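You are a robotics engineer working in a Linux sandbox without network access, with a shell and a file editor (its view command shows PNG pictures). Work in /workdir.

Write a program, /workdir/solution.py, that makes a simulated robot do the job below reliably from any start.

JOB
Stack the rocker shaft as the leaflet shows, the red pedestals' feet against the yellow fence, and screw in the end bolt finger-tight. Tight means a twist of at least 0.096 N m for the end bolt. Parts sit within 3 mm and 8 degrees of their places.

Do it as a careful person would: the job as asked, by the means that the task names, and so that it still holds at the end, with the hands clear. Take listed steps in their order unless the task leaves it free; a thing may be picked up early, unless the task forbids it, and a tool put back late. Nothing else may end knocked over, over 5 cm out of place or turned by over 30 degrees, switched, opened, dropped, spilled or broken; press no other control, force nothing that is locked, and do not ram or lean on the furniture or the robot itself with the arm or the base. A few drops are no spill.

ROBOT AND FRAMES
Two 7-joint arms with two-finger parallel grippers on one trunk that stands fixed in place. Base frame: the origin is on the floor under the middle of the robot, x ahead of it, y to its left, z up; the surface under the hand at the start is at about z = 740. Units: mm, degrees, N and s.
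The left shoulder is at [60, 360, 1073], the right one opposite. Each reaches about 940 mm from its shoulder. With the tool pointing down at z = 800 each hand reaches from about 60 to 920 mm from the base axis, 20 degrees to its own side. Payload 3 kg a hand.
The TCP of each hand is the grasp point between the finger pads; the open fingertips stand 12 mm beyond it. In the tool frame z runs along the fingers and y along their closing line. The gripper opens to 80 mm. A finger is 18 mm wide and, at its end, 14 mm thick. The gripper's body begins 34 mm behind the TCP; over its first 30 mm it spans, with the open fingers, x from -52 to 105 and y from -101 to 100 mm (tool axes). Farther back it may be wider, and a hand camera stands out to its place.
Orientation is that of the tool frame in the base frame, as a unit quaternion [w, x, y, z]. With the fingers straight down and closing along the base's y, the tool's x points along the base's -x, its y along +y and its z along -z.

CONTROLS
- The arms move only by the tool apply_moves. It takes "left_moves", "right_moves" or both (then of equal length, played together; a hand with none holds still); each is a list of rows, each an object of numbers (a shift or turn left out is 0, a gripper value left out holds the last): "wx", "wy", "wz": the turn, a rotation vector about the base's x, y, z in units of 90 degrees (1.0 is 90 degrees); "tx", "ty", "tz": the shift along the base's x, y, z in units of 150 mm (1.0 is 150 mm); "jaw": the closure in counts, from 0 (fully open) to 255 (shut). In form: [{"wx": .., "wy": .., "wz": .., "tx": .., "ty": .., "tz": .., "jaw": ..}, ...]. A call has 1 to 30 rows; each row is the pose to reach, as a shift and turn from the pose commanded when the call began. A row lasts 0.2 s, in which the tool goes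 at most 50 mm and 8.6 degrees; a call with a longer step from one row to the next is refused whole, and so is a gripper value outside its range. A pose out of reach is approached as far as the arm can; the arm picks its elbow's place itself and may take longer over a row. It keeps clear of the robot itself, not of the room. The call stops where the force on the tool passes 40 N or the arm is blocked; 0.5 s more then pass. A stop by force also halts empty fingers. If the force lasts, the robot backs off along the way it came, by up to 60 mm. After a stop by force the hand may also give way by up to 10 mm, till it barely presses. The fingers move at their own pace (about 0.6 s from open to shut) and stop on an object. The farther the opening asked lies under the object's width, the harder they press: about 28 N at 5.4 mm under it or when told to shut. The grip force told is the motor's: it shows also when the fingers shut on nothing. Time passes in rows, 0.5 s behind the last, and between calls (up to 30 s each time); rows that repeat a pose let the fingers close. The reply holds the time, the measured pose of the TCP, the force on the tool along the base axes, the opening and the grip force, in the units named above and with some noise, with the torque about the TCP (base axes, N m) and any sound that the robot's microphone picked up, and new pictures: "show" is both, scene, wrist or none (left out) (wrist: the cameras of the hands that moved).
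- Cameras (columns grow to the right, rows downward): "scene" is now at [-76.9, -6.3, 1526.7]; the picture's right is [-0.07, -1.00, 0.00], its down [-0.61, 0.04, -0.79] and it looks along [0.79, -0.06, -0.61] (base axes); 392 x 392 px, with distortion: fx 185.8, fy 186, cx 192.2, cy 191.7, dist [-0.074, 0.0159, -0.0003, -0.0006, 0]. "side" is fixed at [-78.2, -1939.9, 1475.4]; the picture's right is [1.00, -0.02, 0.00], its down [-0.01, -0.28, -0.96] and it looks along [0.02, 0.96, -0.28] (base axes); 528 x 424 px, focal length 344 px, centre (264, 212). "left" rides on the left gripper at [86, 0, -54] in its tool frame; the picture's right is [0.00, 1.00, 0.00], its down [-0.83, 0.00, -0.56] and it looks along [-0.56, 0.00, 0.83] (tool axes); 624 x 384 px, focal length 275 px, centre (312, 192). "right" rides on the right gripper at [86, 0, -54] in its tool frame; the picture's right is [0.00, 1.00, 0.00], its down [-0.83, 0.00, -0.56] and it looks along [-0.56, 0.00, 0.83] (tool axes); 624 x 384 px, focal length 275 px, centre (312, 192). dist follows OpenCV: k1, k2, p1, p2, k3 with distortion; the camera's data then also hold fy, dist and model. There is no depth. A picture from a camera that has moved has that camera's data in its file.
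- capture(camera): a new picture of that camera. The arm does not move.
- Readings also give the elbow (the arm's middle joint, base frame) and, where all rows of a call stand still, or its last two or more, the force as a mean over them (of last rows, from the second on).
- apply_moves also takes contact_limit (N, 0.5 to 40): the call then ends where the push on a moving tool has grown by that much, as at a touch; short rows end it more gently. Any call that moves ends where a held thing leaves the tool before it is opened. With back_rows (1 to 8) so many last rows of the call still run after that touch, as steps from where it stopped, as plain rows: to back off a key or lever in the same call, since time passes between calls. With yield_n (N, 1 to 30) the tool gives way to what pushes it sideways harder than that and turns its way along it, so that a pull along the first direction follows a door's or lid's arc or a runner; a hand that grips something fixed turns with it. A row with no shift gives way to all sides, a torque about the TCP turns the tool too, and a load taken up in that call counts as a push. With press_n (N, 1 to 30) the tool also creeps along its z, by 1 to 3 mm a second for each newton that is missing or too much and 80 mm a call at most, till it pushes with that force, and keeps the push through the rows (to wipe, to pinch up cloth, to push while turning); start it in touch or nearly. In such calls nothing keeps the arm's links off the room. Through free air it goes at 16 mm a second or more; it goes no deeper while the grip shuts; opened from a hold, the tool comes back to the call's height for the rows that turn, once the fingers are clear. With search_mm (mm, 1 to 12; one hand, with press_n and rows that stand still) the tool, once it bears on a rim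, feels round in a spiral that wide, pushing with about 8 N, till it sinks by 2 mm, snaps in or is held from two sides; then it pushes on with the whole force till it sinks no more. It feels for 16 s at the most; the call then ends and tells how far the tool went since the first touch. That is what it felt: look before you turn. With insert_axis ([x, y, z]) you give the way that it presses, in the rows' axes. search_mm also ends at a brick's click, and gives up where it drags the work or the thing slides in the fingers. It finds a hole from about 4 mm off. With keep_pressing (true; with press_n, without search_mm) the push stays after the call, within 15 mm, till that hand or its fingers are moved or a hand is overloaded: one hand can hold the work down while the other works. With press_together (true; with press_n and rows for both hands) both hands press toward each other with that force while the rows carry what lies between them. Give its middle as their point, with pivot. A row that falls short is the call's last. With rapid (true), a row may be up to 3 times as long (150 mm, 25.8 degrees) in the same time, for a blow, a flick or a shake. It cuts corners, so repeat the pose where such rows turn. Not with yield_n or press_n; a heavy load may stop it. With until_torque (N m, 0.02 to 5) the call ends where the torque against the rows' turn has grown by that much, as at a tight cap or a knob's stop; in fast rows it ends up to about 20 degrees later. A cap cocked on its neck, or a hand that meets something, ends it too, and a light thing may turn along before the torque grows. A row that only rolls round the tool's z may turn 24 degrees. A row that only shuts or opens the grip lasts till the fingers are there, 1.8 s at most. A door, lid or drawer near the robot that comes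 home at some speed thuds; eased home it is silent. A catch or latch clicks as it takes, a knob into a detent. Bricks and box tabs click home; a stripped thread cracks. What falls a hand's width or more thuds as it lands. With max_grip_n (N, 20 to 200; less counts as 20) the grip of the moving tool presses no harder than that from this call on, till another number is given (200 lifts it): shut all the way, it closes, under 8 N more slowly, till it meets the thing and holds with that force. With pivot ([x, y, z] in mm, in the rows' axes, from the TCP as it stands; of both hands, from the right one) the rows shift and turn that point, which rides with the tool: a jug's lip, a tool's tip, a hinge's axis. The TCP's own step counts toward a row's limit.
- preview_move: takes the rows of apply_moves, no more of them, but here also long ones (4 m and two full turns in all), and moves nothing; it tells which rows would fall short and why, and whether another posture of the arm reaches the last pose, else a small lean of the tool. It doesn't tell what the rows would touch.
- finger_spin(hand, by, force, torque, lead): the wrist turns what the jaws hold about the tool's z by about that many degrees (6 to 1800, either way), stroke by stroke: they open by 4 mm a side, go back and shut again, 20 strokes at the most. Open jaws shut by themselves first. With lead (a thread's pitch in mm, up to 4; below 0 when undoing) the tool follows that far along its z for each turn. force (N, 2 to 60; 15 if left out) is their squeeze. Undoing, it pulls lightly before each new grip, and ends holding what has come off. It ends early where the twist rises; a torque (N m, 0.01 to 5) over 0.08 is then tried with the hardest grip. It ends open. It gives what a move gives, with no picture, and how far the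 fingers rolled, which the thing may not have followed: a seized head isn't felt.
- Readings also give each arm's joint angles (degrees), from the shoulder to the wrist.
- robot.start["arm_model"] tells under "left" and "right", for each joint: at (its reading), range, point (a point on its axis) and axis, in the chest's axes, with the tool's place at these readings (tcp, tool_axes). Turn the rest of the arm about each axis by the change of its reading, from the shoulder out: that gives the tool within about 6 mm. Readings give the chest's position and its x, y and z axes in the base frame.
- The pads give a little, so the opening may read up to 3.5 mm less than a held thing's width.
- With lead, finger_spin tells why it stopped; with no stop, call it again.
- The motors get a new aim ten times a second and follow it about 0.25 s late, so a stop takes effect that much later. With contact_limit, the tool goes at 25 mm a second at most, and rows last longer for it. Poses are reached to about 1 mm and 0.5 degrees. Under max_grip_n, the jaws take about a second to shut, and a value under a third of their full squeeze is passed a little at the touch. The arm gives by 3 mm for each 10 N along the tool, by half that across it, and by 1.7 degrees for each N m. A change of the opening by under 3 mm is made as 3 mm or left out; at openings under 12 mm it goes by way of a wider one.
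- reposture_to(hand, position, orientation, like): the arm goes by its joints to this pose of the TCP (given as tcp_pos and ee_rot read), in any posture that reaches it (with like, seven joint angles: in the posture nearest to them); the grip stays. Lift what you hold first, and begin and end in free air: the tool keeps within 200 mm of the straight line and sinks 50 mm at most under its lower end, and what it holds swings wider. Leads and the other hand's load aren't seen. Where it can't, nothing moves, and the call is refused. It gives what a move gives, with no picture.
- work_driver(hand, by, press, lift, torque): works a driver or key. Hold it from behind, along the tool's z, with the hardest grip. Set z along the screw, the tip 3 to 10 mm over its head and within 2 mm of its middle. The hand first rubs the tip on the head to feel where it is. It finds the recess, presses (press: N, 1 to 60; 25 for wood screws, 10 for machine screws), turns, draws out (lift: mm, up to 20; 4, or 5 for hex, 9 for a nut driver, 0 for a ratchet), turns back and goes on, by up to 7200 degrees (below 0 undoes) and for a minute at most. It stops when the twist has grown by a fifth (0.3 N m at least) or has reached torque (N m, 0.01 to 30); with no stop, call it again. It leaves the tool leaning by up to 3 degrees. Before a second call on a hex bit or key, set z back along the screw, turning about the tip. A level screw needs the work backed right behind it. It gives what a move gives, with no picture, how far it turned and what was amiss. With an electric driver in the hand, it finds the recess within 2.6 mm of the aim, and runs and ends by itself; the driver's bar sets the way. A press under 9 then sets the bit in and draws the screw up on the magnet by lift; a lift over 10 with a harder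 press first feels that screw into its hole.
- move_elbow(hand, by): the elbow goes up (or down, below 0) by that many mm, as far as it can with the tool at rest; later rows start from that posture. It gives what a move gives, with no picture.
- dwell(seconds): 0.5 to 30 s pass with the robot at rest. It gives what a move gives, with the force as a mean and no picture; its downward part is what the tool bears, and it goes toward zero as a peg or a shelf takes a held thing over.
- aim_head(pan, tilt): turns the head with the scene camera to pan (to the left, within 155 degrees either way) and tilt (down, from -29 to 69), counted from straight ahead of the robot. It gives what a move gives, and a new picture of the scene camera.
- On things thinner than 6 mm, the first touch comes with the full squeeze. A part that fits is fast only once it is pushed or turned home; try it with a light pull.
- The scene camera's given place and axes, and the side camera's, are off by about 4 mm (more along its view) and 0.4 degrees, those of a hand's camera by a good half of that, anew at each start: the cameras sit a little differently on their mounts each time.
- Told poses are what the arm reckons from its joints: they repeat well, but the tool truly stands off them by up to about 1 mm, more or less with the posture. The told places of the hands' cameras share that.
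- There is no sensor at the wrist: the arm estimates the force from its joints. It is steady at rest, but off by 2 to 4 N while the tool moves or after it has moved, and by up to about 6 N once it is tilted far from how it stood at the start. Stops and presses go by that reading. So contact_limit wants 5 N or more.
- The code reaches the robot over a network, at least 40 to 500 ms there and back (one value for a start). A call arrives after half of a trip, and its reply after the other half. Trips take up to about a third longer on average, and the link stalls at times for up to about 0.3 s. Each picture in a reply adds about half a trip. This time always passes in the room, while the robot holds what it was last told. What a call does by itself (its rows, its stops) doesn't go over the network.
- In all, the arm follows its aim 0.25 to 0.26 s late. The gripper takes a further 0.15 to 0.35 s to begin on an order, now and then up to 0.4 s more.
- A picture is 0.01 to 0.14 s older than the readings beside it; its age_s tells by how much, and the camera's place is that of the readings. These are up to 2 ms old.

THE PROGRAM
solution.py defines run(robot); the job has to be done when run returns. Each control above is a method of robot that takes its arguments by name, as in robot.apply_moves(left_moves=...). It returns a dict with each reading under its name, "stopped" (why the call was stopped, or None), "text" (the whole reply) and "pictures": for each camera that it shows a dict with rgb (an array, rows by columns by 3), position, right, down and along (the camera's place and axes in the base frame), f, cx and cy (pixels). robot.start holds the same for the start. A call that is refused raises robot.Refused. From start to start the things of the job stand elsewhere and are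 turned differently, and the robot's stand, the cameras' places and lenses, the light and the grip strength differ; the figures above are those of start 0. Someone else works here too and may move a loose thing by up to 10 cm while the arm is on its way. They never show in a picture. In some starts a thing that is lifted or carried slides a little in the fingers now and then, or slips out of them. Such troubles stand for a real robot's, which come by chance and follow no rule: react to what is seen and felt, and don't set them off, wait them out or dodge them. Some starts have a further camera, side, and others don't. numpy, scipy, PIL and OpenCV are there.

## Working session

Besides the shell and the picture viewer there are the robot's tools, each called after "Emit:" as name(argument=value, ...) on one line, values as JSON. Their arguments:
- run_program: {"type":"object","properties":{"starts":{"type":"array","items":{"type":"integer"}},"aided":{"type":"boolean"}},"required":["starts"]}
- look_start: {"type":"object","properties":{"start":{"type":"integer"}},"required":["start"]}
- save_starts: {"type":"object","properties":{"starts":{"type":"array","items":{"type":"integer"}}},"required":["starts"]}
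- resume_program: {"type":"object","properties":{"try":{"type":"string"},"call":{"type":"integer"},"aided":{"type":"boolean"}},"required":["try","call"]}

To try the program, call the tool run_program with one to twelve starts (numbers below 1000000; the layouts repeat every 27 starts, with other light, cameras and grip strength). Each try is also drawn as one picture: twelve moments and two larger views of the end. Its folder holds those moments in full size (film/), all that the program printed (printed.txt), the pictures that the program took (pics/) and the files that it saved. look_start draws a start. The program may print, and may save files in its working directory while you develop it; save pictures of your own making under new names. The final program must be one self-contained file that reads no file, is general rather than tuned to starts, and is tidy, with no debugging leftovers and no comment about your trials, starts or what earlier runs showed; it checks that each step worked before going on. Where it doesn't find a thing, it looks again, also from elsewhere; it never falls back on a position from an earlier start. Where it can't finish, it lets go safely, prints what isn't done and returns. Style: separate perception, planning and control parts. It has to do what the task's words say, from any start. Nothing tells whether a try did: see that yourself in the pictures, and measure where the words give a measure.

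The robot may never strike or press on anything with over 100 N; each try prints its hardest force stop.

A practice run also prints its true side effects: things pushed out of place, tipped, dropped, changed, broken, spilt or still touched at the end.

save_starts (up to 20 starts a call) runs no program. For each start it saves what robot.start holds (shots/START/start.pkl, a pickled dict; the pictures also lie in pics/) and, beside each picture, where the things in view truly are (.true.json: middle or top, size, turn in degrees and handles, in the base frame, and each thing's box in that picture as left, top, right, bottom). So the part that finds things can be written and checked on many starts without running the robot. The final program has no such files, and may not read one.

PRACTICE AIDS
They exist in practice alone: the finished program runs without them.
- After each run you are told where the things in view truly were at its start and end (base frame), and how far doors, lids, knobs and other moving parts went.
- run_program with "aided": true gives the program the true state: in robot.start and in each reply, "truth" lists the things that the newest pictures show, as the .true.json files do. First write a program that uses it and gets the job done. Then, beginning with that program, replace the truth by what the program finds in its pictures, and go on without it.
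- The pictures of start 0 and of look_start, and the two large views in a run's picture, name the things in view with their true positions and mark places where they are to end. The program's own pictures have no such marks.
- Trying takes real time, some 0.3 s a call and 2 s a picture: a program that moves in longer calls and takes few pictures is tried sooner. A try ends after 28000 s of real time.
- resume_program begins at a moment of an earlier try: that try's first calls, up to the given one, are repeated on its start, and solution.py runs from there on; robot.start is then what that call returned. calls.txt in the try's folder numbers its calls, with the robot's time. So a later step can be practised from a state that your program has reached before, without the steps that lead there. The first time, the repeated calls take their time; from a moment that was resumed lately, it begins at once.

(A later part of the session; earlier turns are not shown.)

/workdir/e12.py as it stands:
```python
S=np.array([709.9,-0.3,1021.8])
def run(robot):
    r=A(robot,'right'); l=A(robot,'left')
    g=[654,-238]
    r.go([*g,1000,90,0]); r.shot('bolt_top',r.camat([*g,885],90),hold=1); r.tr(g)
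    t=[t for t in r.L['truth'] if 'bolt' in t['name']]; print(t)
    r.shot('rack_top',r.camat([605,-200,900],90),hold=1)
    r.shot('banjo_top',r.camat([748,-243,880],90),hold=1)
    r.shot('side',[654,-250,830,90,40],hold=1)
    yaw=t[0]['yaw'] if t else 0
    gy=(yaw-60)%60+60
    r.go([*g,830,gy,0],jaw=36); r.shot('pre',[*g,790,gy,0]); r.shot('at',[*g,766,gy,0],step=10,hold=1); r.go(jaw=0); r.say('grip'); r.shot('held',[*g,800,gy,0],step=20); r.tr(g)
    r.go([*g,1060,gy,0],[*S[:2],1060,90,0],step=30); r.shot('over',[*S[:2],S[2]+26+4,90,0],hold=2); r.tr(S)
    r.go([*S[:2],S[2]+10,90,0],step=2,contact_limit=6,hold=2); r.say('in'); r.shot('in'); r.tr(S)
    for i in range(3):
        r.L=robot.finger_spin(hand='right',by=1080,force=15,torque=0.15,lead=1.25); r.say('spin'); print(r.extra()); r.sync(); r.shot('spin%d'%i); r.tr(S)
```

Emit:
run_program(starts=[14,15,16,17,18,19,20,21,22,23,24,25], aided=true)

```text
start 14: the program ran to its end; ended at 43 s after 13 calls; force stops 0; side effects: none; picture: runs/019_start14/film.png
truly, at the start (base frame, mm): exhaust rocker middle [566.0, 335.0, 747.0], turned 142.0 degrees; rocker pedestal middle [672.0, -57.0, 749.0], turned -95.0 degrees; intake rocker middle [480.0, 62.0, 747.0], turned 113.0 degrees; intake rocker middle [678.0, 338.0, 747.0], turned -122.0 degrees; rocker pedestal middle [721.0, -181.0, 749.0], turned 176.0 degrees; exhaust rocker middle [636.0, 194.0, 747.0], turned -80.0 degrees; copper ring middle [602.0, -18.0, 766.0], turned -89.0 degrees; oil feed banjo middle [475.0, -44.0, 745.0], turned -169.0 degrees; copper ring middle [599.0, -68.0, 766.0], turned -98.0 degrees; exhaust rocker middle [793.0, 65.0, 747.0], turned -89.0 degrees; rocker pedestal middle [743.0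, -73.0, 749.0], turned -64.0 degrees; intake rocker middle [603.0, 122.0, 747.0], turned 177.0 degrees; spacer spring middle [653.0, -297.0, 750.0], turned -24.0 degrees; intake rocker middle [810.0, 195.0, 747.0], turned 179.0 degrees; rocker pedestal middle [787.0, -188.0, 749.0], turned -110.0 degrees; exhaust rocker middle [773.0, 338.0, 747.0], turned -108.0 degrees
truly, at the end (base frame, mm): exhaust rocker middle [566.0, 335.0, 747.0], turned 142.0 degrees; rocker pedestal middle [672.0, -57.0, 749.0], turned -95.0 degrees; intake rocker middle [480.0, 62.0, 747.0], turned 113.0 degrees; spacer spring middle [483.0, -186.0, 750.0], turned -54.0 degrees; intake rocker middle [678.0, 338.0, 747.0], turned -122.0 degrees; rocker pedestal middle [721.0, -181.0, 749.0], turned 176.0 degrees; exhaust rocker middle [636.0, 194.0, 747.0], turned -80.0 degrees; copper ring middle [602.0, -18.0, 766.0], turned -89.0 degrees; oil feed banjo middle [475.0, -44.0, 745.0], turned -169.0 degrees; copper ring middle [599.0, -68.0, 766.0], turned -98.0 degrees; exhaust rocker middle [793.0, 65.0, 747.0], turned -89.0 degrees; rocker pedestal middle [743.0, -73.0, 749.0], turned -64.0 degrees; intake rocker middle [603.0, 122.0, 747.0], turned 177.0 degrees; spacer spring middle [653.0, -297.0, 750.0], turned -24.0 degrees; intake rocker middle [810.0, 195.0, 747.0], turned 179.0 degrees; rocker pedestal middle [787.0, -188.0, 749.0], turned -110.0 degrees
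left [ 1.4  0.8 -1.1 -0.1 -0.1  0.1] 0.99 [712.  50.]
right [-1.1  0.2 -4.1 -0.1 -0.  -0. ] 0.96 [712.  48.]

start 15: the program ran to its end; ended at 39 s after 13 calls; force stops 0; side effects: none; picture: runs/019_start15/film.png
truly, at the start (base frame, mm): exhaust rocker middle [491.0, 141.0, 747.0], turned -54.0 degrees; rocker pedestal middle [709.0, -100.0, 749.0], turned -159.0 degrees; intake rocker middle [540.0, 37.0, 747.0], turned -11.0 degrees; spacer spring middle [562.0, -43.0, 750.0], turned -122.0 degrees; intake rocker middle [593.0, 189.0, 747.0], turned -49.0 degrees; rocker pedestal middle [724.0, -287.0, 749.0], turned 25.0 degrees; exhaust rocker middle [618.0, 94.0, 747.0], turned -73.0 degrees; copper ring middle [591.0, -122.0, 766.0], turned -84.0 degrees; oil feed banjo middle [499.0, -218.0, 745.0], turned 115.0 degrees; copper ring middle [593.0, -172.0, 766.0], turned -93.0 degrees; exhaust rocker middle [733.0, 90.0, 747.0], turned -69.0 degrees; rocker pedestal middle [837.0, -136.0, 749.0], turned -16.0 degrees; intake rocker middle [760.0, 183.0, 747.0], turned 80.0 degrees; spacer spring middle [846.0, -27.0, 750.0], turned -93.0 degrees; intake rocker middle [829.0, 87.0, 747.0], turned 52.0 degrees; rocker pedestal middle [836.0, -222.0, 749.0], turned -97.0 degrees
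truly, at the end (base frame, mm): exhaust rocker middle [491.0, 141.0, 747.0], turned -54.0 degrees; rocker pedestal middle [709.0, -100.0, 749.0], turned -159.0 degrees; intake rocker middle [540.0, 37.0, 747.0], turned -11.0 degrees; spacer spring middle [562.0, -43.0, 750.0], turned -122.0 degrees; intake rocker middle [593.0, 189.0, 747.0], turned -49.0 degrees; rocker pedestal middle [724.0, -287.0, 749.0], turned 25.0 degrees; exhaust rocker middle [618.0, 94.0, 747.0], turned -73.0 degrees; copper ring middle [591.0, -122.0, 766.0], turned -84.0 degrees; oil feed banjo middle [499.0, -218.0, 745.0], turned 115.0 degrees; copper ring middle [593.0, -172.0, 766.0], turned -93.0 degrees; exhaust rocker middle [733.0, 90.0, 747.0], turned -69.0 degrees; rocker pedestal middle [837.0, -136.0, 749.0], turned -16.0 degrees; intake rocker middle [760.0, 183.0, 747.0], turned 80.0 degrees; spacer spring middle [846.0, -27.0, 750.0], turned -93.0 degrees; intake rocker middle [829.0, 87.0, 747.0], turned 52.0 degrees; rocker pedestal middle [836.0, -222.0, 749.0], turned -97.0 degrees
left [-1.7  0.9 -1.4 -0.2 -0.  -0.1] 0.98 [708.   0.]
right [ 1.  -2.5  0.5 -0.2  0.   0.2] 1.0 [708.   0.]

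start 16: the program ran to its end; ended at 39 s after 13 calls; force stops 0; side effects: none; picture: runs/019_start16/film.png
truly, at the start (base frame, mm): exhaust rocker middle [402.0, 125.0, 747.0], turned 41.0 degrees; rocker pedestal middle [635.0, -117.0, 749.0], turned -14.0 degrees; intake rocker middle [560.0, -22.0, 747.0], turned 164.0 degrees; spacer spring middle [571.0, -414.0, 750.0], turned 46.0 degrees; intake rocker middle [556.0, 255.0, 747.0], turned -73.0 degrees; rocker pedestal middle [555.0, -120.0, 749.0], turned 11.0 degrees; exhaust rocker middle [541.0, 90.0, 747.0], turned -116.0 degrees; copper ring middle [462.0, -80.0, 766.0], turned -109.0 degrees; oil feed banjo middle [417.0, -294.0, 745.0], turned -131.0 degrees; copper ring middle [443.0, -126.0, 766.0], turned -118.0 degrees; exhaust rocker middle [682.0, 106.0, 747.0], turned -40.0 degrees; rocker pedestal middle [712.0, -129.0, 749.0], turned -68.0 degrees; intake rocker middle [627.0, 191.0, 747.0], turned -82.0 degrees; spacer spring middle [791.0, -263.0, 750.0], turned 123.0 degrees; intake rocker middle [748.0, -7.0, 747.0], turned 130.0 degrees; rocker pedestal middle [710.0, -282.0, 749.0], turned 78.0 degrees
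truly, at the end (base frame, mm): exhaust rocker middle [402.0, 125.0, 747.0], turned 41.0 degrees; rocker pedestal middle [635.0, -117.0, 749.0], turned -14.0 degrees; intake rocker middle [560.0, -22.0, 747.0], turned 164.0 degrees; spacer spring middle [571.0, -414.0, 750.0], turned 46.0 degrees; intake rocker middle [556.0, 255.0, 747.0], turned -73.0 degrees; rocker pedestal middle [555.0, -120.0, 749.0], turned 11.0 degrees; exhaust rocker middle [541.0, 90.0, 747.0], turned -116.0 degrees; copper ring middle [462.0, -80.0, 766.0], turned -109.0 degrees; oil feed banjo middle [417.0, -294.0, 745.0], turned -131.0 degrees; copper ring middle [443.0, -126.0, 766.0], turned -118.0 degrees; exhaust rocker middle [682.0, 106.0, 747.0], turned -40.0 degrees; rocker pedestal middle [712.0, -129.0, 749.0], turned -68.0 degrees; intake rocker middle [627.0, 191.0, 747.0], turned -82.0 degrees; spacer spring middle [791.0, -263.0, 750.0], turned 123.0 degrees; intake rocker middle [748.0, -7.0, 747.0], turned 130.0 degrees; rocker pedestal middle [710.0, -282.0, 749.0], turned 78.0 degrees
left [ 0.2 -0.6 -0.3 -0.   0.1  0.2] 0.99 [660.   0.]
right [ 1.6  0.7 -0.8  0.1 -0.1 -0.1] 0.91 [660.   0.]

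start 17: the program ran to its end; ended at 42 s after 13 calls; force stops 0; side effects: none; picture: runs/019_start17/film.png
truly, at the start (base frame, mm): exhaust rocker middle [543.0, 131.0, 747.0], turned 61.0 degrees; rocker pedestal middle [703.0, -158.0, 749.0], turned -127.0 degrees; intake rocker middle [578.0, -12.0, 747.0], turned -137.0 degrees; spacer spring middle [838.0, -208.0, 750.0], turned 111.0 degrees; intake rocker middle [656.0, 181.0, 747.0], turned -91.0 degrees; rocker pedestal middle [706.0, -255.0, 749.0], turned 116.0 degrees; exhaust rocker middle [671.0, 84.0, 747.0], turned -88.0 degrees; copper ring middle [591.0, -216.0, 766.0], turned -72.0 degrees; oil feed banjo middle [517.0, -262.0, 745.0], turned -49.0 degrees; copper ring middle [604.0, -264.0, 766.0], turned -81.0 degrees; exhaust rocker middle [775.0, 78.0, 747.0], turned -98.0 degrees; rocker pedestal middle [778.0, -201.0, 749.0], turned -168.0 degrees; intake rocker middle [745.0, 166.0, 747.0], turned -79.0 degrees; spacer spring middle [582.0, -96.0, 750.0], turned -83.0 degrees; intake rocker middle [787.0, -20.0, 747.0], turned -115.0 degrees; rocker pedestal middle [815.0, -326.0, 749.0], turned -100.0 degrees
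truly, at the end (base frame, mm): exhaust rocker middle [543.0, 131.0, 747.0], turned 61.0 degrees; rocker pedestal middle [703.0, -158.0, 749.0], turned -127.0 degrees; intake rocker middle [578.0, -12.0, 747.0], turned -137.0 degrees; spacer spring middle [838.0, -208.0, 750.0], turned 111.0 degrees; intake rocker middle [656.0, 181.0, 747.0], turned -91.0 degrees; rocker pedestal middle [706.0, -255.0, 749.0], turned 116.0 degrees; exhaust rocker middle [671.0, 84.0, 747.0], turned -88.0 degrees; copper ring middle [591.0, -216.0, 766.0], turned -72.0 degrees; oil feed banjo middle [517.0, -262.0, 745.0], turned -49.0 degrees; copper ring middle [604.0, -264.0, 766.0], turned -81.0 degrees; exhaust rocker middle [775.0, 78.0, 747.0], turned -98.0 degrees; rocker pedestal middle [778.0, -201.0, 749.0], turned -168.0 degrees; intake rocker middle [745.0, 166.0, 747.0], turned -79.0 degrees; spacer spring middle [582.0, -96.0, 750.0], turned -83.0 degrees; intake rocker middle [787.0, -20.0, 747.0], turned -115.0 degrees; rocker pedestal middle [815.0, -326.0, 749.0], turned -100.0 degrees
left [-2.9  0.1  3.5 -0.2  0.2 -0. ] 1.0 [709. -47.]
right [-1.5  1.3  3.  -0.2  0.1  0. ] 0.98 [708. -50.]

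start 18: the program ran to its end; ended at 45 s after 13 calls; force stops 0; side effects: none; picture: runs/019_start18/film.png
truly, at the start (base frame, mm): exhaust rocker middle [574.0, 299.0, 747.0], turned 157.0 degrees; rocker pedestal middle [707.0, -34.0, 749.0], turned -117.0 degrees; intake rocker middle [552.0, 129.0, 747.0], turned -140.0 degrees; spacer spring middle [717.0, -221.0, 750.0], turned 54.0 degrees; intake rocker middle [645.0, 323.0, 747.0], turned -84.0 degrees; rocker pedestal middle [778.0, -54.0, 749.0], turned -93.0 degrees; exhaust rocker middle [658.0, 192.0, 747.0], turned 166.0 degrees; copper ring middle [618.0, -88.0, 766.0], turned -86.0 degrees; oil feed banjo middle [474.0, 33.0, 745.0], turned -144.0 degrees; copper ring middle [618.0, -138.0, 766.0], turned -95.0 degrees; exhaust rocker middle [738.0, 161.0, 747.0], turned -82.0 degrees; rocker pedestal middle [847.0, -52.0, 749.0], turned 164.0 degrees; intake rocker middle [746.0, 291.0, 747.0], turned -85.0 degrees; spacer spring middle [756.0, -359.0, 750.0], turned 126.0 degrees; intake rocker middle [851.0, 71.0, 747.0], turned 38.0 degrees; rocker pedestal middle [831.0, -198.0, 749.0], turned -97.0 degrees
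truly, at the end (base frame, mm): exhaust rocker middle [574.0, 299.0, 747.0], turned 157.0 degrees; rocker pedestal middle [707.0, -34.0, 749.0], turned -117.0 degrees; intake rocker middle [552.0, 129.0, 747.0], turned -140.0 degrees; spacer spring middle [717.0, -221.0, 750.0], turned 54.0 degrees; intake rocker middle [645.0, 323.0, 747.0], turned -84.0 degrees; rocker pedestal middle [778.0, -54.0, 749.0], turned -93.0 degrees; exhaust rocker middle [658.0, 192.0, 747.0], turned 166.0 degrees; copper ring middle [618.0, -88.0, 766.0], turned -86.0 degrees; oil feed banjo middle [474.0, 33.0, 745.0], turned -144.0 degrees; copper ring middle [618.0, -138.0, 766.0], turned -95.0 degrees; exhaust rocker middle [738.0, 161.0, 747.0], turned -82.0 degrees; rocker pedestal middle [847.0, -52.0, 749.0], turned 164.0 degrees; intake rocker middle [746.0, 291.0, 747.0], turned -85.0 degrees; spacer spring middle [756.0, -359.0, 750.0], turned 126.0 degrees; rocker pedestal middle [831.0, -198.0, 749.0], turned -97.0 degrees; exhaust rocker middle [807.0, 229.0, 747.0], turned -69.0 degrees
left [ 1.8  0.9  3.7  0.1 -0.   0. ] 1.0 [712.  52.]
right [-1.6 -0.9  3.7 -0.1  0.1  0. ] 0.99 [708.  52.]

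start 19: the program ran to its end; ended at 43 s after 13 calls; force stops 0; side effects: none; picture: runs/019_start19/film.png
truly, at the start (base frame, mm): exhaust rocker middle [519.0, 228.0, 747.0], turned -25.0 degrees; rocker pedestal middle [533.0, -15.0, 749.0], turned -125.0 degrees; intake rocker middle [389.0, 72.0, 747.0], turned 48.0 degrees; spacer spring middle [682.0, -367.0, 750.0], turned 4.0 degrees; intake rocker middle [541.0, 125.0, 747.0], turned -67.0 degrees; rocker pedestal middle [584.0, -244.0, 749.0], turned -159.0 degrees; exhaust rocker middle [619.0, 107.0, 747.0], turned -107.0 degrees; copper ring middle [515.0, -87.0, 766.0], turned -90.0 degrees; oil feed banjo middle [756.0, -46.0, 745.0], turned -159.0 degrees; copper ring middle [512.0, -137.0, 766.0], turned -99.0 degrees; exhaust rocker middle [696.0, 90.0, 747.0], turned -61.0 degrees; rocker pedestal middle [660.0, -143.0, 749.0], turned 143.0 degrees; intake rocker middle [668.0, 267.0, 747.0], turned 62.0 degrees; spacer spring middle [747.0, -265.0, 750.0], turned -145.0 degrees; intake rocker middle [790.0, 33.0, 747.0], turned 179.0 degrees; rocker pedestal middle [739.0, -166.0, 749.0], turned 99.0 degrees
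truly, at the end (base frame, mm): exhaust rocker middle [519.0, 228.0, 747.0], turned -25.0 degrees; rocker pedestal middle [533.0, -15.0, 749.0], turned -125.0 degrees; intake rocker middle [389.0, 72.0, 747.0], turned 48.0 degrees; spacer spring middle [682.0, -367.0, 750.0], turned 4.0 degrees; intake rocker middle [541.0, 125.0, 747.0], turned -67.0 degrees; rocker pedestal middle [584.0, -244.0, 749.0], turned -159.0 degrees; exhaust rocker middle [619.0, 107.0, 747.0], turned -107.0 degrees; copper ring middle [515.0, -87.0, 766.0], turned -90.0 degrees; oil feed banjo middle [756.0, -46.0, 745.0], turned -159.0 degrees; copper ring middle [512.0, -137.0, 766.0], turned -99.0 degrees; exhaust rocker middle [696.0, 90.0, 747.0], turned -61.0 degrees; rocker pedestal middle [660.0, -143.0, 749.0], turned 143.0 degrees; intake rocker middle [668.0, 267.0, 747.0], turned 62.0 degrees; spacer spring middle [747.0, -265.0, 750.0], turned -145.0 degrees; intake rocker middle [790.0, 33.0, 747.0], turned 179.0 degrees; rocker pedestal middle [739.0, -166.0, 749.0], turned 99.0 degrees
left [ 0.3 -1.   5.5 -0.   0.1 -0.1] 1.0 [660.   0.]
right [ 0.7  0.6 -3.9  0.   0.   0.1] 0.99 [660.   0.]

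start 20: the program ran to its end; ended at 44 s after 13 calls; force stops 0; side effects: none; picture: runs/019_start20/film.png
truly, at the start (base frame, mm): exhaust rocker middle [511.0, 227.0, 747.0], turned 89.0 degrees; rocker pedestal middle [630.0, -135.0, 749.0], turned -9.0 degrees; intake rocker middle [554.0, -8.0, 747.0], turned -85.0 degrees; spacer spring middle [731.0, -142.0, 750.0], turned 107.0 degrees; intake rocker middle [572.0, 170.0, 747.0], turned -87.0 degrees; rocker pedestal middle [650.0, -238.0, 749.0], turned -76.0 degrees; exhaust rocker middle [621.0, 125.0, 747.0], turned -89.0 degrees; copper ring middle [549.0, -120.0, 766.0], turned -80.0 degrees; copper ring middle [555.0, -169.0, 766.0], turned -89.0 degrees; exhaust rocker middle [678.0, 102.0, 747.0], turned -112.0 degrees; rocker pedestal middle [762.0, -80.0, 749.0], turned 95.0 degrees; intake rocker middle [660.0, 234.0, 747.0], turned -104.0 degrees; spacer spring middle [780.0, -210.0, 750.0], turned 85.0 degrees; intake rocker middle [764.0, 6.0, 747.0], turned -117.0 degrees; rocker pedestal middle [725.0, -204.0, 749.0], turned -102.0 degrees; exhaust rocker middle [756.0, 246.0, 747.0], turned -97.0 degrees
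truly, at the end (base frame, mm): exhaust rocker middle [511.0, 227.0, 747.0], turned 89.0 degrees; rocker pedestal middle [630.0, -135.0, 749.0], turned -9.0 degrees; intake rocker middle [554.0, -8.0, 747.0], turned -85.0 degrees; spacer spring middle [731.0, -142.0, 750.0], turned 107.0 degrees; intake rocker middle [572.0, 170.0, 747.0], turned -87.0 degrees; rocker pedestal middle [650.0, -238.0, 749.0], turned -76.0 degrees; exhaust rocker middle [621.0, 125.0, 747.0], turned -89.0 degrees; copper ring middle [549.0, -120.0, 766.0], turned -80.0 degrees; oil feed banjo middle [455.0, -275.0, 745.0], turned 12.0 degrees; copper ring middle [555.0, -169.0, 766.0], turned -89.0 degrees; exhaust rocker middle [678.0, 102.0, 747.0], turned -112.0 degrees; rocker pedestal middle [762.0, -80.0, 749.0], turned 95.0 degrees; intake rocker middle [660.0, 234.0, 747.0], turned -104.0 degrees; spacer spring middle [780.0, -210.0, 750.0], turned 85.0 degrees; intake rocker middle [764.0, 6.0, 747.0], turned -117.0 degrees; rocker pedestal middle [725.0, -204.0, 749.0], turned -102.0 degrees
left [-3.  -1.3  1.9 -0.  -0.2  0. ] 0.95 [660.   0.]
right [-0.6 -1.4  1.1 -0.4  0.   0. ] 0.99 [660.   0.]

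start 21: the program ran to its end; ended at 46 s after 13 calls; force stops 0; side effects: none; picture: runs/019_start21/film.png
truly, at the start (base frame, mm): exhaust rocker middle [614.0, 132.0, 747.0], turned 87.0 degrees; rocker pedestal middle [702.0, -201.0, 749.0], turned -27.0 degrees; intake rocker middle [530.0, -70.0, 747.0], turned -2.0 degrees; spacer spring middle [855.0, -81.0, 750.0], turned 34.0 degrees; intake rocker middle [680.0, 117.0, 747.0], turned -90.0 degrees; rocker pedestal middle [702.0, -344.0, 749.0], turned -113.0 degrees; exhaust rocker middle [654.0, -7.0, 747.0], turned -82.0 degrees; copper ring middle [521.0, -146.0, 766.0], turned -56.0 degrees; oil feed banjo middle [799.0, -487.0, 745.0], turned 84.0 degrees; copper ring middle [546.0, -189.0, 766.0], turned -65.0 degrees; exhaust rocker middle [774.0, 34.0, 747.0], turned -62.0 degrees; rocker pedestal middle [772.0, -252.0, 749.0], turned -93.0 degrees; intake rocker middle [740.0, 125.0, 747.0], turned -113.0 degrees; spacer spring middle [841.0, -298.0, 750.0], turned 84.0 degrees; intake rocker middle [795.0, -102.0, 747.0], turned 78.0 degrees; rocker pedestal middle [813.0, -350.0, 749.0], turned -71.0 degrees
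truly, at the end (base frame, mm): exhaust rocker middle [614.0, 132.0, 747.0], turned 87.0 degrees; rocker pedestal middle [702.0, -201.0, 749.0], turned -27.0 degrees; intake rocker middle [530.0, -70.0, 747.0], turned -2.0 degrees; spacer spring middle [855.0, -81.0, 750.0], turned 34.0 degrees; intake rocker middle [680.0, 117.0, 747.0], turned -90.0 degrees; rocker pedestal middle [702.0, -344.0, 749.0], turned -113.0 degrees; exhaust rocker middle [654.0, -7.0, 747.0], turned -82.0 degrees; copper ring middle [521.0, -146.0, 766.0], turned -56.0 degrees; oil feed banjo middle [799.0, -487.0, 745.0], turned 84.0 degrees; copper ring middle [546.0, -189.0, 766.0], turned -65.0 degrees; exhaust rocker middle [774.0, 34.0, 747.0], turned -62.0 degrees; rocker pedestal middle [772.0, -252.0, 749.0], turned -93.0 degrees; intake rocker middle [740.0, 125.0, 747.0], turned -113.0 degrees; spacer spring middle [841.0, -298.0, 750.0], turned 84.0 degrees; intake rocker middle [795.0, -102.0, 747.0], turned 78.0 degrees; rocker pedestal middle [813.0, -350.0, 749.0], turned -71.0 degrees
left [-0.3 -1.9 -0.9  0.3  0.1 -0.1] 0.97 [712. -96.]
right [ 3.2  0.4 -4.7  0.1 -0.1  0.2] 0.95 [ 708. -100.]

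start 22: the program ran to its end; ended at 40 s after 13 calls; force stops 0; side effects: none; picture: runs/019_start22/film.png
truly, at the start (base frame, mm): exhaust rocker middle [508.0, 251.0, 747.0], turned 120.0 degrees; rocker pedestal middle [662.0, -17.0, 749.0], turned -100.0 degrees; intake rocker middle [563.0, 125.0, 747.0], turned 143.0 degrees; spacer spring middle [768.0, -205.0, 750.0], turned -153.0 degrees; intake rocker middle [580.0, 369.0, 747.0], turned 72.0 degrees; rocker pedestal middle [583.0, 7.0, 749.0], turned -93.0 degrees; exhaust rocker middle [608.0, 214.0, 747.0], turned -116.0 degrees; copper ring middle [490.0, 48.0, 766.0], turned -78.0 degrees; oil feed banjo middle [565.0, -265.0, 745.0], turned -55.0 degrees; copper ring middle [497.0, -1.0, 766.0], turned -87.0 degrees; exhaust rocker middle [686.0, 236.0, 747.0], turned -62.0 degrees; rocker pedestal middle [734.0, 20.0, 749.0], turned -111.0 degrees; intake rocker middle [656.0, 351.0, 747.0], turned -14.0 degrees; spacer spring middle [789.0, 8.0, 750.0], turned -176.0 degrees; intake rocker middle [768.0, 148.0, 747.0], turned -117.0 degrees; rocker pedestal middle [705.0, -134.0, 749.0], turned -84.0 degrees
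truly, at the end (base frame, mm): exhaust rocker middle [508.0, 251.0, 747.0], turned 120.0 degrees; rocker pedestal middle [662.0, -17.0, 749.0], turned -100.0 degrees; intake rocker middle [563.0, 125.0, 747.0], turned 143.0 degrees; spacer spring middle [768.0, -205.0, 750.0], turned -153.0 degrees; intake rocker middle [580.0, 369.0, 747.0], turned 72.0 degrees; rocker pedestal middle [583.0, 7.0, 749.0], turned -93.0 degrees; exhaust rocker middle [608.0, 214.0, 747.0], turned -116.0 degrees; copper ring middle [490.0, 48.0, 766.0], turned -78.0 degrees; oil feed banjo middle [565.0, -265.0, 745.0], turned -55.0 degrees; copper ring middle [497.0, -1.0, 766.0], turned -87.0 degrees; exhaust rocker middle [686.0, 236.0, 747.0], turned -62.0 degrees; rocker pedestal middle [734.0, 20.0, 749.0], turned -111.0 degrees; intake rocker middle [656.0, 351.0, 747.0], turned -14.0 degrees; intake rocker middle [768.0, 148.0, 747.0], turned -117.0 degrees; rocker pedestal middle [705.0, -134.0, 749.0], turned -84.0 degrees; exhaust rocker middle [751.0, 240.0, 747.0], turned -99.0 degrees
left [ 1.9  0.6 -1.8 -0.2  0.2 -0.2] 0.93 [660. 100.]
right [-3.1  1.5  2.8  0.   0.1 -0. ] 1.0 [660. 100.]

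start 23: the program ran to its end; ended at 40 s after 13 calls; force stops 0; side effects: none; picture: runs/019_start23/film.png
truly, at the start (base frame, mm): exhaust rocker middle [516.0, 150.0, 747.0], turned 163.0 degrees; rocker pedestal middle [565.0, -44.0, 749.0], turned 72.0 degrees; intake rocker middle [503.0, 47.0, 747.0], turned 128.0 degrees; spacer spring middle [769.0, -457.0, 750.0], turned 177.0 degrees; intake rocker middle [608.0, 182.0, 747.0], turned -110.0 degrees; rocker pedestal middle [636.0, -138.0, 749.0], turned -106.0 degrees; exhaust rocker middle [592.0, 90.0, 747.0], turned -101.0 degrees; copper ring middle [477.0, -82.0, 766.0], turned -86.0 degrees; oil feed banjo middle [725.0, -352.0, 745.0], turned 177.0 degrees; copper ring middle [477.0, -132.0, 766.0], turned -95.0 degrees; exhaust rocker middle [694.0, 76.0, 747.0], turned 123.0 degrees; rocker pedestal middle [778.0, -238.0, 749.0], turned -7.0 degrees; intake rocker middle [685.0, 157.0, 747.0], turned -149.0 degrees; spacer spring middle [786.0, -168.0, 750.0], turned 178.0 degrees; intake rocker middle [774.0, 23.0, 747.0], turned 107.0 degrees; rocker pedestal middle [622.0, -235.0, 749.0], turned -3.0 degrees
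truly, at the end (base frame, mm): exhaust rocker middle [516.0, 150.0, 747.0], turned 163.0 degrees; rocker pedestal middle [565.0, -44.0, 749.0], turned 72.0 degrees; intake rocker middle [503.0, 47.0, 747.0], turned 128.0 degrees; spacer spring middle [769.0, -457.0, 750.0], turned 177.0 degrees; intake rocker middle [608.0, 182.0, 747.0], turned -110.0 degrees; rocker pedestal middle [636.0, -138.0, 749.0], turned -106.0 degrees; exhaust rocker middle [592.0, 90.0, 747.0], turned -101.0 degrees; copper ring middle [477.0, -82.0, 766.0], turned -86.0 degrees; oil feed banjo middle [725.0, -352.0, 745.0], turned 177.0 degrees; copper ring middle [477.0, -132.0, 766.0], turned -95.0 degrees; exhaust rocker middle [694.0, 76.0, 747.0], turned 123.0 degrees; rocker pedestal middle [778.0, -238.0, 749.0], turned -7.0 degrees; intake rocker middle [685.0, 157.0, 747.0], turned -149.0 degrees; spacer spring middle [786.0, -168.0, 750.0], turned 178.0 degrees; intake rocker middle [774.0, 23.0, 747.0], turned 107.0 degrees; rocker pedestal middle [622.0, -235.0, 749.0], turned -3.0 degrees
left [-0.6  0.5 -4.6 -0.   0.  -0.1] 0.93 [660. -48.]
right [ 0.2  0.   2.3 -0.1 -0.1  0.1] 0.91 [660. -48.]

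start 24: the program ran to its end; ended at 46 s after 13 calls; force stops 0; side effects: none; picture: runs/019_start24/film.png
truly, at the start (base frame, mm): exhaust rocker middle [633.0, 186.0, 747.0], turned -3.0 degrees; rocker pedestal middle [751.0, -201.0, 749.0], turned 102.0 degrees; intake rocker middle [584.0, 41.0, 747.0], turned 16.0 degrees; spacer spring middle [852.0, -56.0, 750.0], turned 128.0 degrees; intake rocker middle [700.0, 162.0, 747.0], turned -92.0 degrees; rocker pedestal middle [746.0, -317.0, 749.0], turned -72.0 degrees; exhaust rocker middle [678.0, 47.0, 747.0], turned -73.0 degrees; copper ring middle [655.0, -175.0, 766.0], turned -86.0 degrees; oil feed banjo middle [632.0, -77.0, 745.0], turned 28.0 degrees; copper ring middle [655.0, -225.0, 766.0], turned -95.0 degrees; exhaust rocker middle [783.0, 61.0, 747.0], turned -59.0 degrees; rocker pedestal middle [838.0, -181.0, 749.0], turned -5.0 degrees; intake rocker middle [773.0, 216.0, 747.0], turned -106.0 degrees; spacer spring middle [553.0, -90.0, 750.0], turned 87.0 degrees; intake rocker middle [862.0, 83.0, 747.0], turned 99.0 degrees; rocker pedestal middle [863.0, -280.0, 749.0], turned -24.0 degrees
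truly, at the end (base frame, mm): exhaust rocker middle [633.0, 186.0, 747.0], turned -3.0 degrees; rocker pedestal middle [751.0, -201.0, 749.0], turned 102.0 degrees; intake rocker middle [584.0, 41.0, 747.0], turned 16.0 degrees; spacer spring middle [852.0, -56.0, 750.0], turned 128.0 degrees; intake rocker middle [700.0, 162.0, 747.0], turned -92.0 degrees; rocker pedestal middle [746.0, -317.0, 749.0], turned -72.0 degrees; exhaust rocker middle [678.0, 47.0, 747.0], turned -73.0 degrees; copper ring middle [655.0, -175.0, 766.0], turned -86.0 degrees; oil feed banjo middle [632.0, -77.0, 745.0], turned 28.0 degrees; copper ring middle [655.0, -225.0, 766.0], turned -95.0 degrees; exhaust rocker middle [783.0, 61.0, 747.0], turned -59.0 degrees; rocker pedestal middle [838.0, -181.0, 749.0], turned -5.0 degrees; intake rocker middle [773.0, 216.0, 747.0], turned -106.0 degrees; spacer spring middle [553.0, -90.0, 750.0], turned 87.0 degrees; intake rocker middle [862.0, 83.0, 747.0], turned 99.0 degrees; rocker pedestal middle [863.0, -280.0, 749.0], turned -24.0 degrees
left [-1.9  0.2  7.8 -0.1 -0.3  0.1] 0.99 [760. -50.]
right [ 1.2  2.  -0.9 -0.2 -0.2  0.1] 1.0 [760. -50.]

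start 25: the program ran to its end; ended at 40 s after 13 calls; force stops 0; side effects: none; picture: runs/019_start25/film.png
truly, at the start (base frame, mm): exhaust rocker middle [472.0, 53.0, 747.0], turned -165.0 degrees; rocker pedestal middle [597.0, -105.0, 749.0], turned 47.0 degrees; intake rocker middle [610.0, -38.0, 747.0], turned -5.0 degrees; spacer spring middle [646.0, -333.0, 750.0], turned 97.0 degrees; intake rocker middle [648.0, 140.0, 747.0], turned 151.0 degrees; rocker pedestal middle [736.0, -193.0, 749.0], turned 123.0 degrees; exhaust rocker middle [638.0, 46.0, 747.0], turned 76.0 degrees; oil feed banjo middle [814.0, -108.0, 745.0], turned 8.0 degrees; exhaust rocker middle [736.0, 85.0, 747.0], turned -71.0 degrees; rocker pedestal middle [818.0, -178.0, 749.0], turned -109.0 degrees; intake rocker middle [729.0, 194.0, 747.0], turned -78.0 degrees; spacer spring middle [751.0, -265.0, 750.0], turned 113.0 degrees; intake rocker middle [833.0, 14.0, 747.0], turned -98.0 degrees; rocker pedestal middle [699.0, -297.0, 749.0], turned -95.0 degrees; exhaust rocker middle [785.0, 206.0, 747.0], turned -93.0 degrees
truly, at the end (base frame, mm): exhaust rocker middle [472.0, 53.0, 747.0], turned -165.0 degrees; rocker pedestal middle [597.0, -105.0, 749.0], turned 47.0 degrees; intake rocker middle [610.0, -38.0, 747.0], turned -5.0 degrees; spacer spring middle [646.0, -333.0, 750.0], turned 97.0 degrees; intake rocker middle [648.0, 140.0, 747.0], turned 151.0 degrees; rocker pedestal middle [736.0, -193.0, 749.0], turned 123.0 degrees; exhaust rocker middle [638.0, 46.0, 747.0], turned 76.0 degrees; copper ring middle [444.0, -72.0, 766.0], turned -57.0 degrees; oil feed banjo middle [814.0, -108.0, 745.0], turned 8.0 degrees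; copper ring middle [468.0, -115.0, 766.0], turned -66.0 degrees; exhaust rocker middle [736.0, 85.0, 747.0], turned -71.0 degrees; rocker pedestal middle [818.0, -178.0, 749.0], turned -109.0 degrees; intake rocker middle [729.0, 194.0, 747.0], turned -78.0 degrees; spacer spring middle [751.0, -265.0, 750.0], turned 113.0 degrees; intake rocker middle [833.0, 14.0, 747.0], turned -98.0 degrees; rocker pedestal middle [699.0, -297.0, 749.0], turned -95.0 degrees
left [ 0.2 -0.4 -2.7  0.   0.1  0.1] 0.99 [712. -46.]
right [ 1.3  0.7 -1.4  0.   0.1  0.2] 0.97 [712. -48.]
```

Emit:
run_program(starts=[26], aided=true)

```text
start 26: the program ran to its end; ended at 42 s after 13 calls; force stops 0; side effects: none; picture: runs/020_start26/film.png
truly, at the start (base frame, mm): exhaust rocker middle [543.0, 58.0, 747.0], turned 152.0 degrees; rocker pedestal middle [706.0, -192.0, 749.0], turned 156.0 degrees; intake rocker middle [560.0, -63.0, 747.0], turned 94.0 degrees; spacer spring middle [487.0, -104.0, 750.0], turned 151.0 degrees; intake rocker middle [667.0, 149.0, 747.0], turned -80.0 degrees; rocker pedestal middle [727.0, -302.0, 749.0], turned 73.0 degrees; exhaust rocker middle [674.0, 10.0, 747.0], turned 98.0 degrees; copper ring middle [605.0, -225.0, 766.0], turned -86.0 degrees; oil feed banjo middle [582.0, -470.0, 745.0], turned -47.0 degrees; copper ring middle [605.0, -275.0, 766.0], turned -95.0 degrees; exhaust rocker middle [608.0, -65.0, 747.0], turned -94.0 degrees; rocker pedestal middle [783.0, -210.0, 749.0], turned 25.0 degrees; intake rocker middle [764.0, 109.0, 747.0], turned -57.0 degrees; spacer spring middle [814.0, -127.0, 750.0], turned 81.0 degrees; intake rocker middle [798.0, -1.0, 747.0], turned 104.0 degrees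; rocker pedestal middle [731.0, -371.0, 749.0], turned 164.0 degrees
truly, at the end (base frame, mm): exhaust rocker middle [543.0, 58.0, 747.0], turned 152.0 degrees; rocker pedestal middle [706.0, -192.0, 749.0], turned 156.0 degrees; intake rocker middle [560.0, -63.0, 747.0], turned 94.0 degrees; spacer spring middle [487.0, -104.0, 750.0], turned 151.0 degrees; intake rocker middle [667.0, 149.0, 747.0], turned -80.0 degrees; rocker pedestal middle [727.0, -302.0, 749.0], turned 73.0 degrees; exhaust rocker middle [674.0, 10.0, 747.0], turned 98.0 degrees; copper ring middle [605.0, -225.0, 766.0], turned -86.0 degrees; oil feed banjo middle [582.0, -470.0, 745.0], turned -47.0 degrees; copper ring middle [605.0, -275.0, 766.0], turned -95.0 degrees; exhaust rocker middle [608.0, -65.0, 747.0], turned -94.0 degrees; rocker pedestal middle [783.0, -210.0, 749.0], turned 25.0 degrees; intake rocker middle [764.0, 109.0, 747.0], turned -57.0 degrees; spacer spring middle [814.0, -127.0, 750.0], turned 81.0 degrees; intake rocker middle [798.0, -1.0, 747.0], turned 104.0 degrees; rocker pedestal middle [731.0, -371.0, 749.0], turned 164.0 degrees
left [ 0.7 -2.7 -0.5 -0.1  0.3 -0. ] 1.0 [708. -96.]
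right [ 3.1 -0.3  0.4  0.  -0.1  0.1] 0.99 [ 708. -100.]
```

```bash
cd /workdir && ls && wc -l src/*.py util.py kin.py ylib.py c1.py e9.py e12.py
```

```text
ba.py
build.sh
c1.py
e1.py
e10.py
e11.py
e12.py
e13.py
e2.py
e3.py
e4.py
e5.py
e6.py
e7.py
e8.py
e9.py
fingfit.py
kin.py
mk.sh
pics
runs
shots
sol.py
solution.py
src
start0
util.py
v
xlib.py
ylib.py
   97 src/a_base.py
  184 src/c_view.py
   80 src/h_arm.py
   69 util.py
   22 kin.py
   47 ylib.py
   28 c1.py
   30 e9.py
   16 e12.py
  573 total
```

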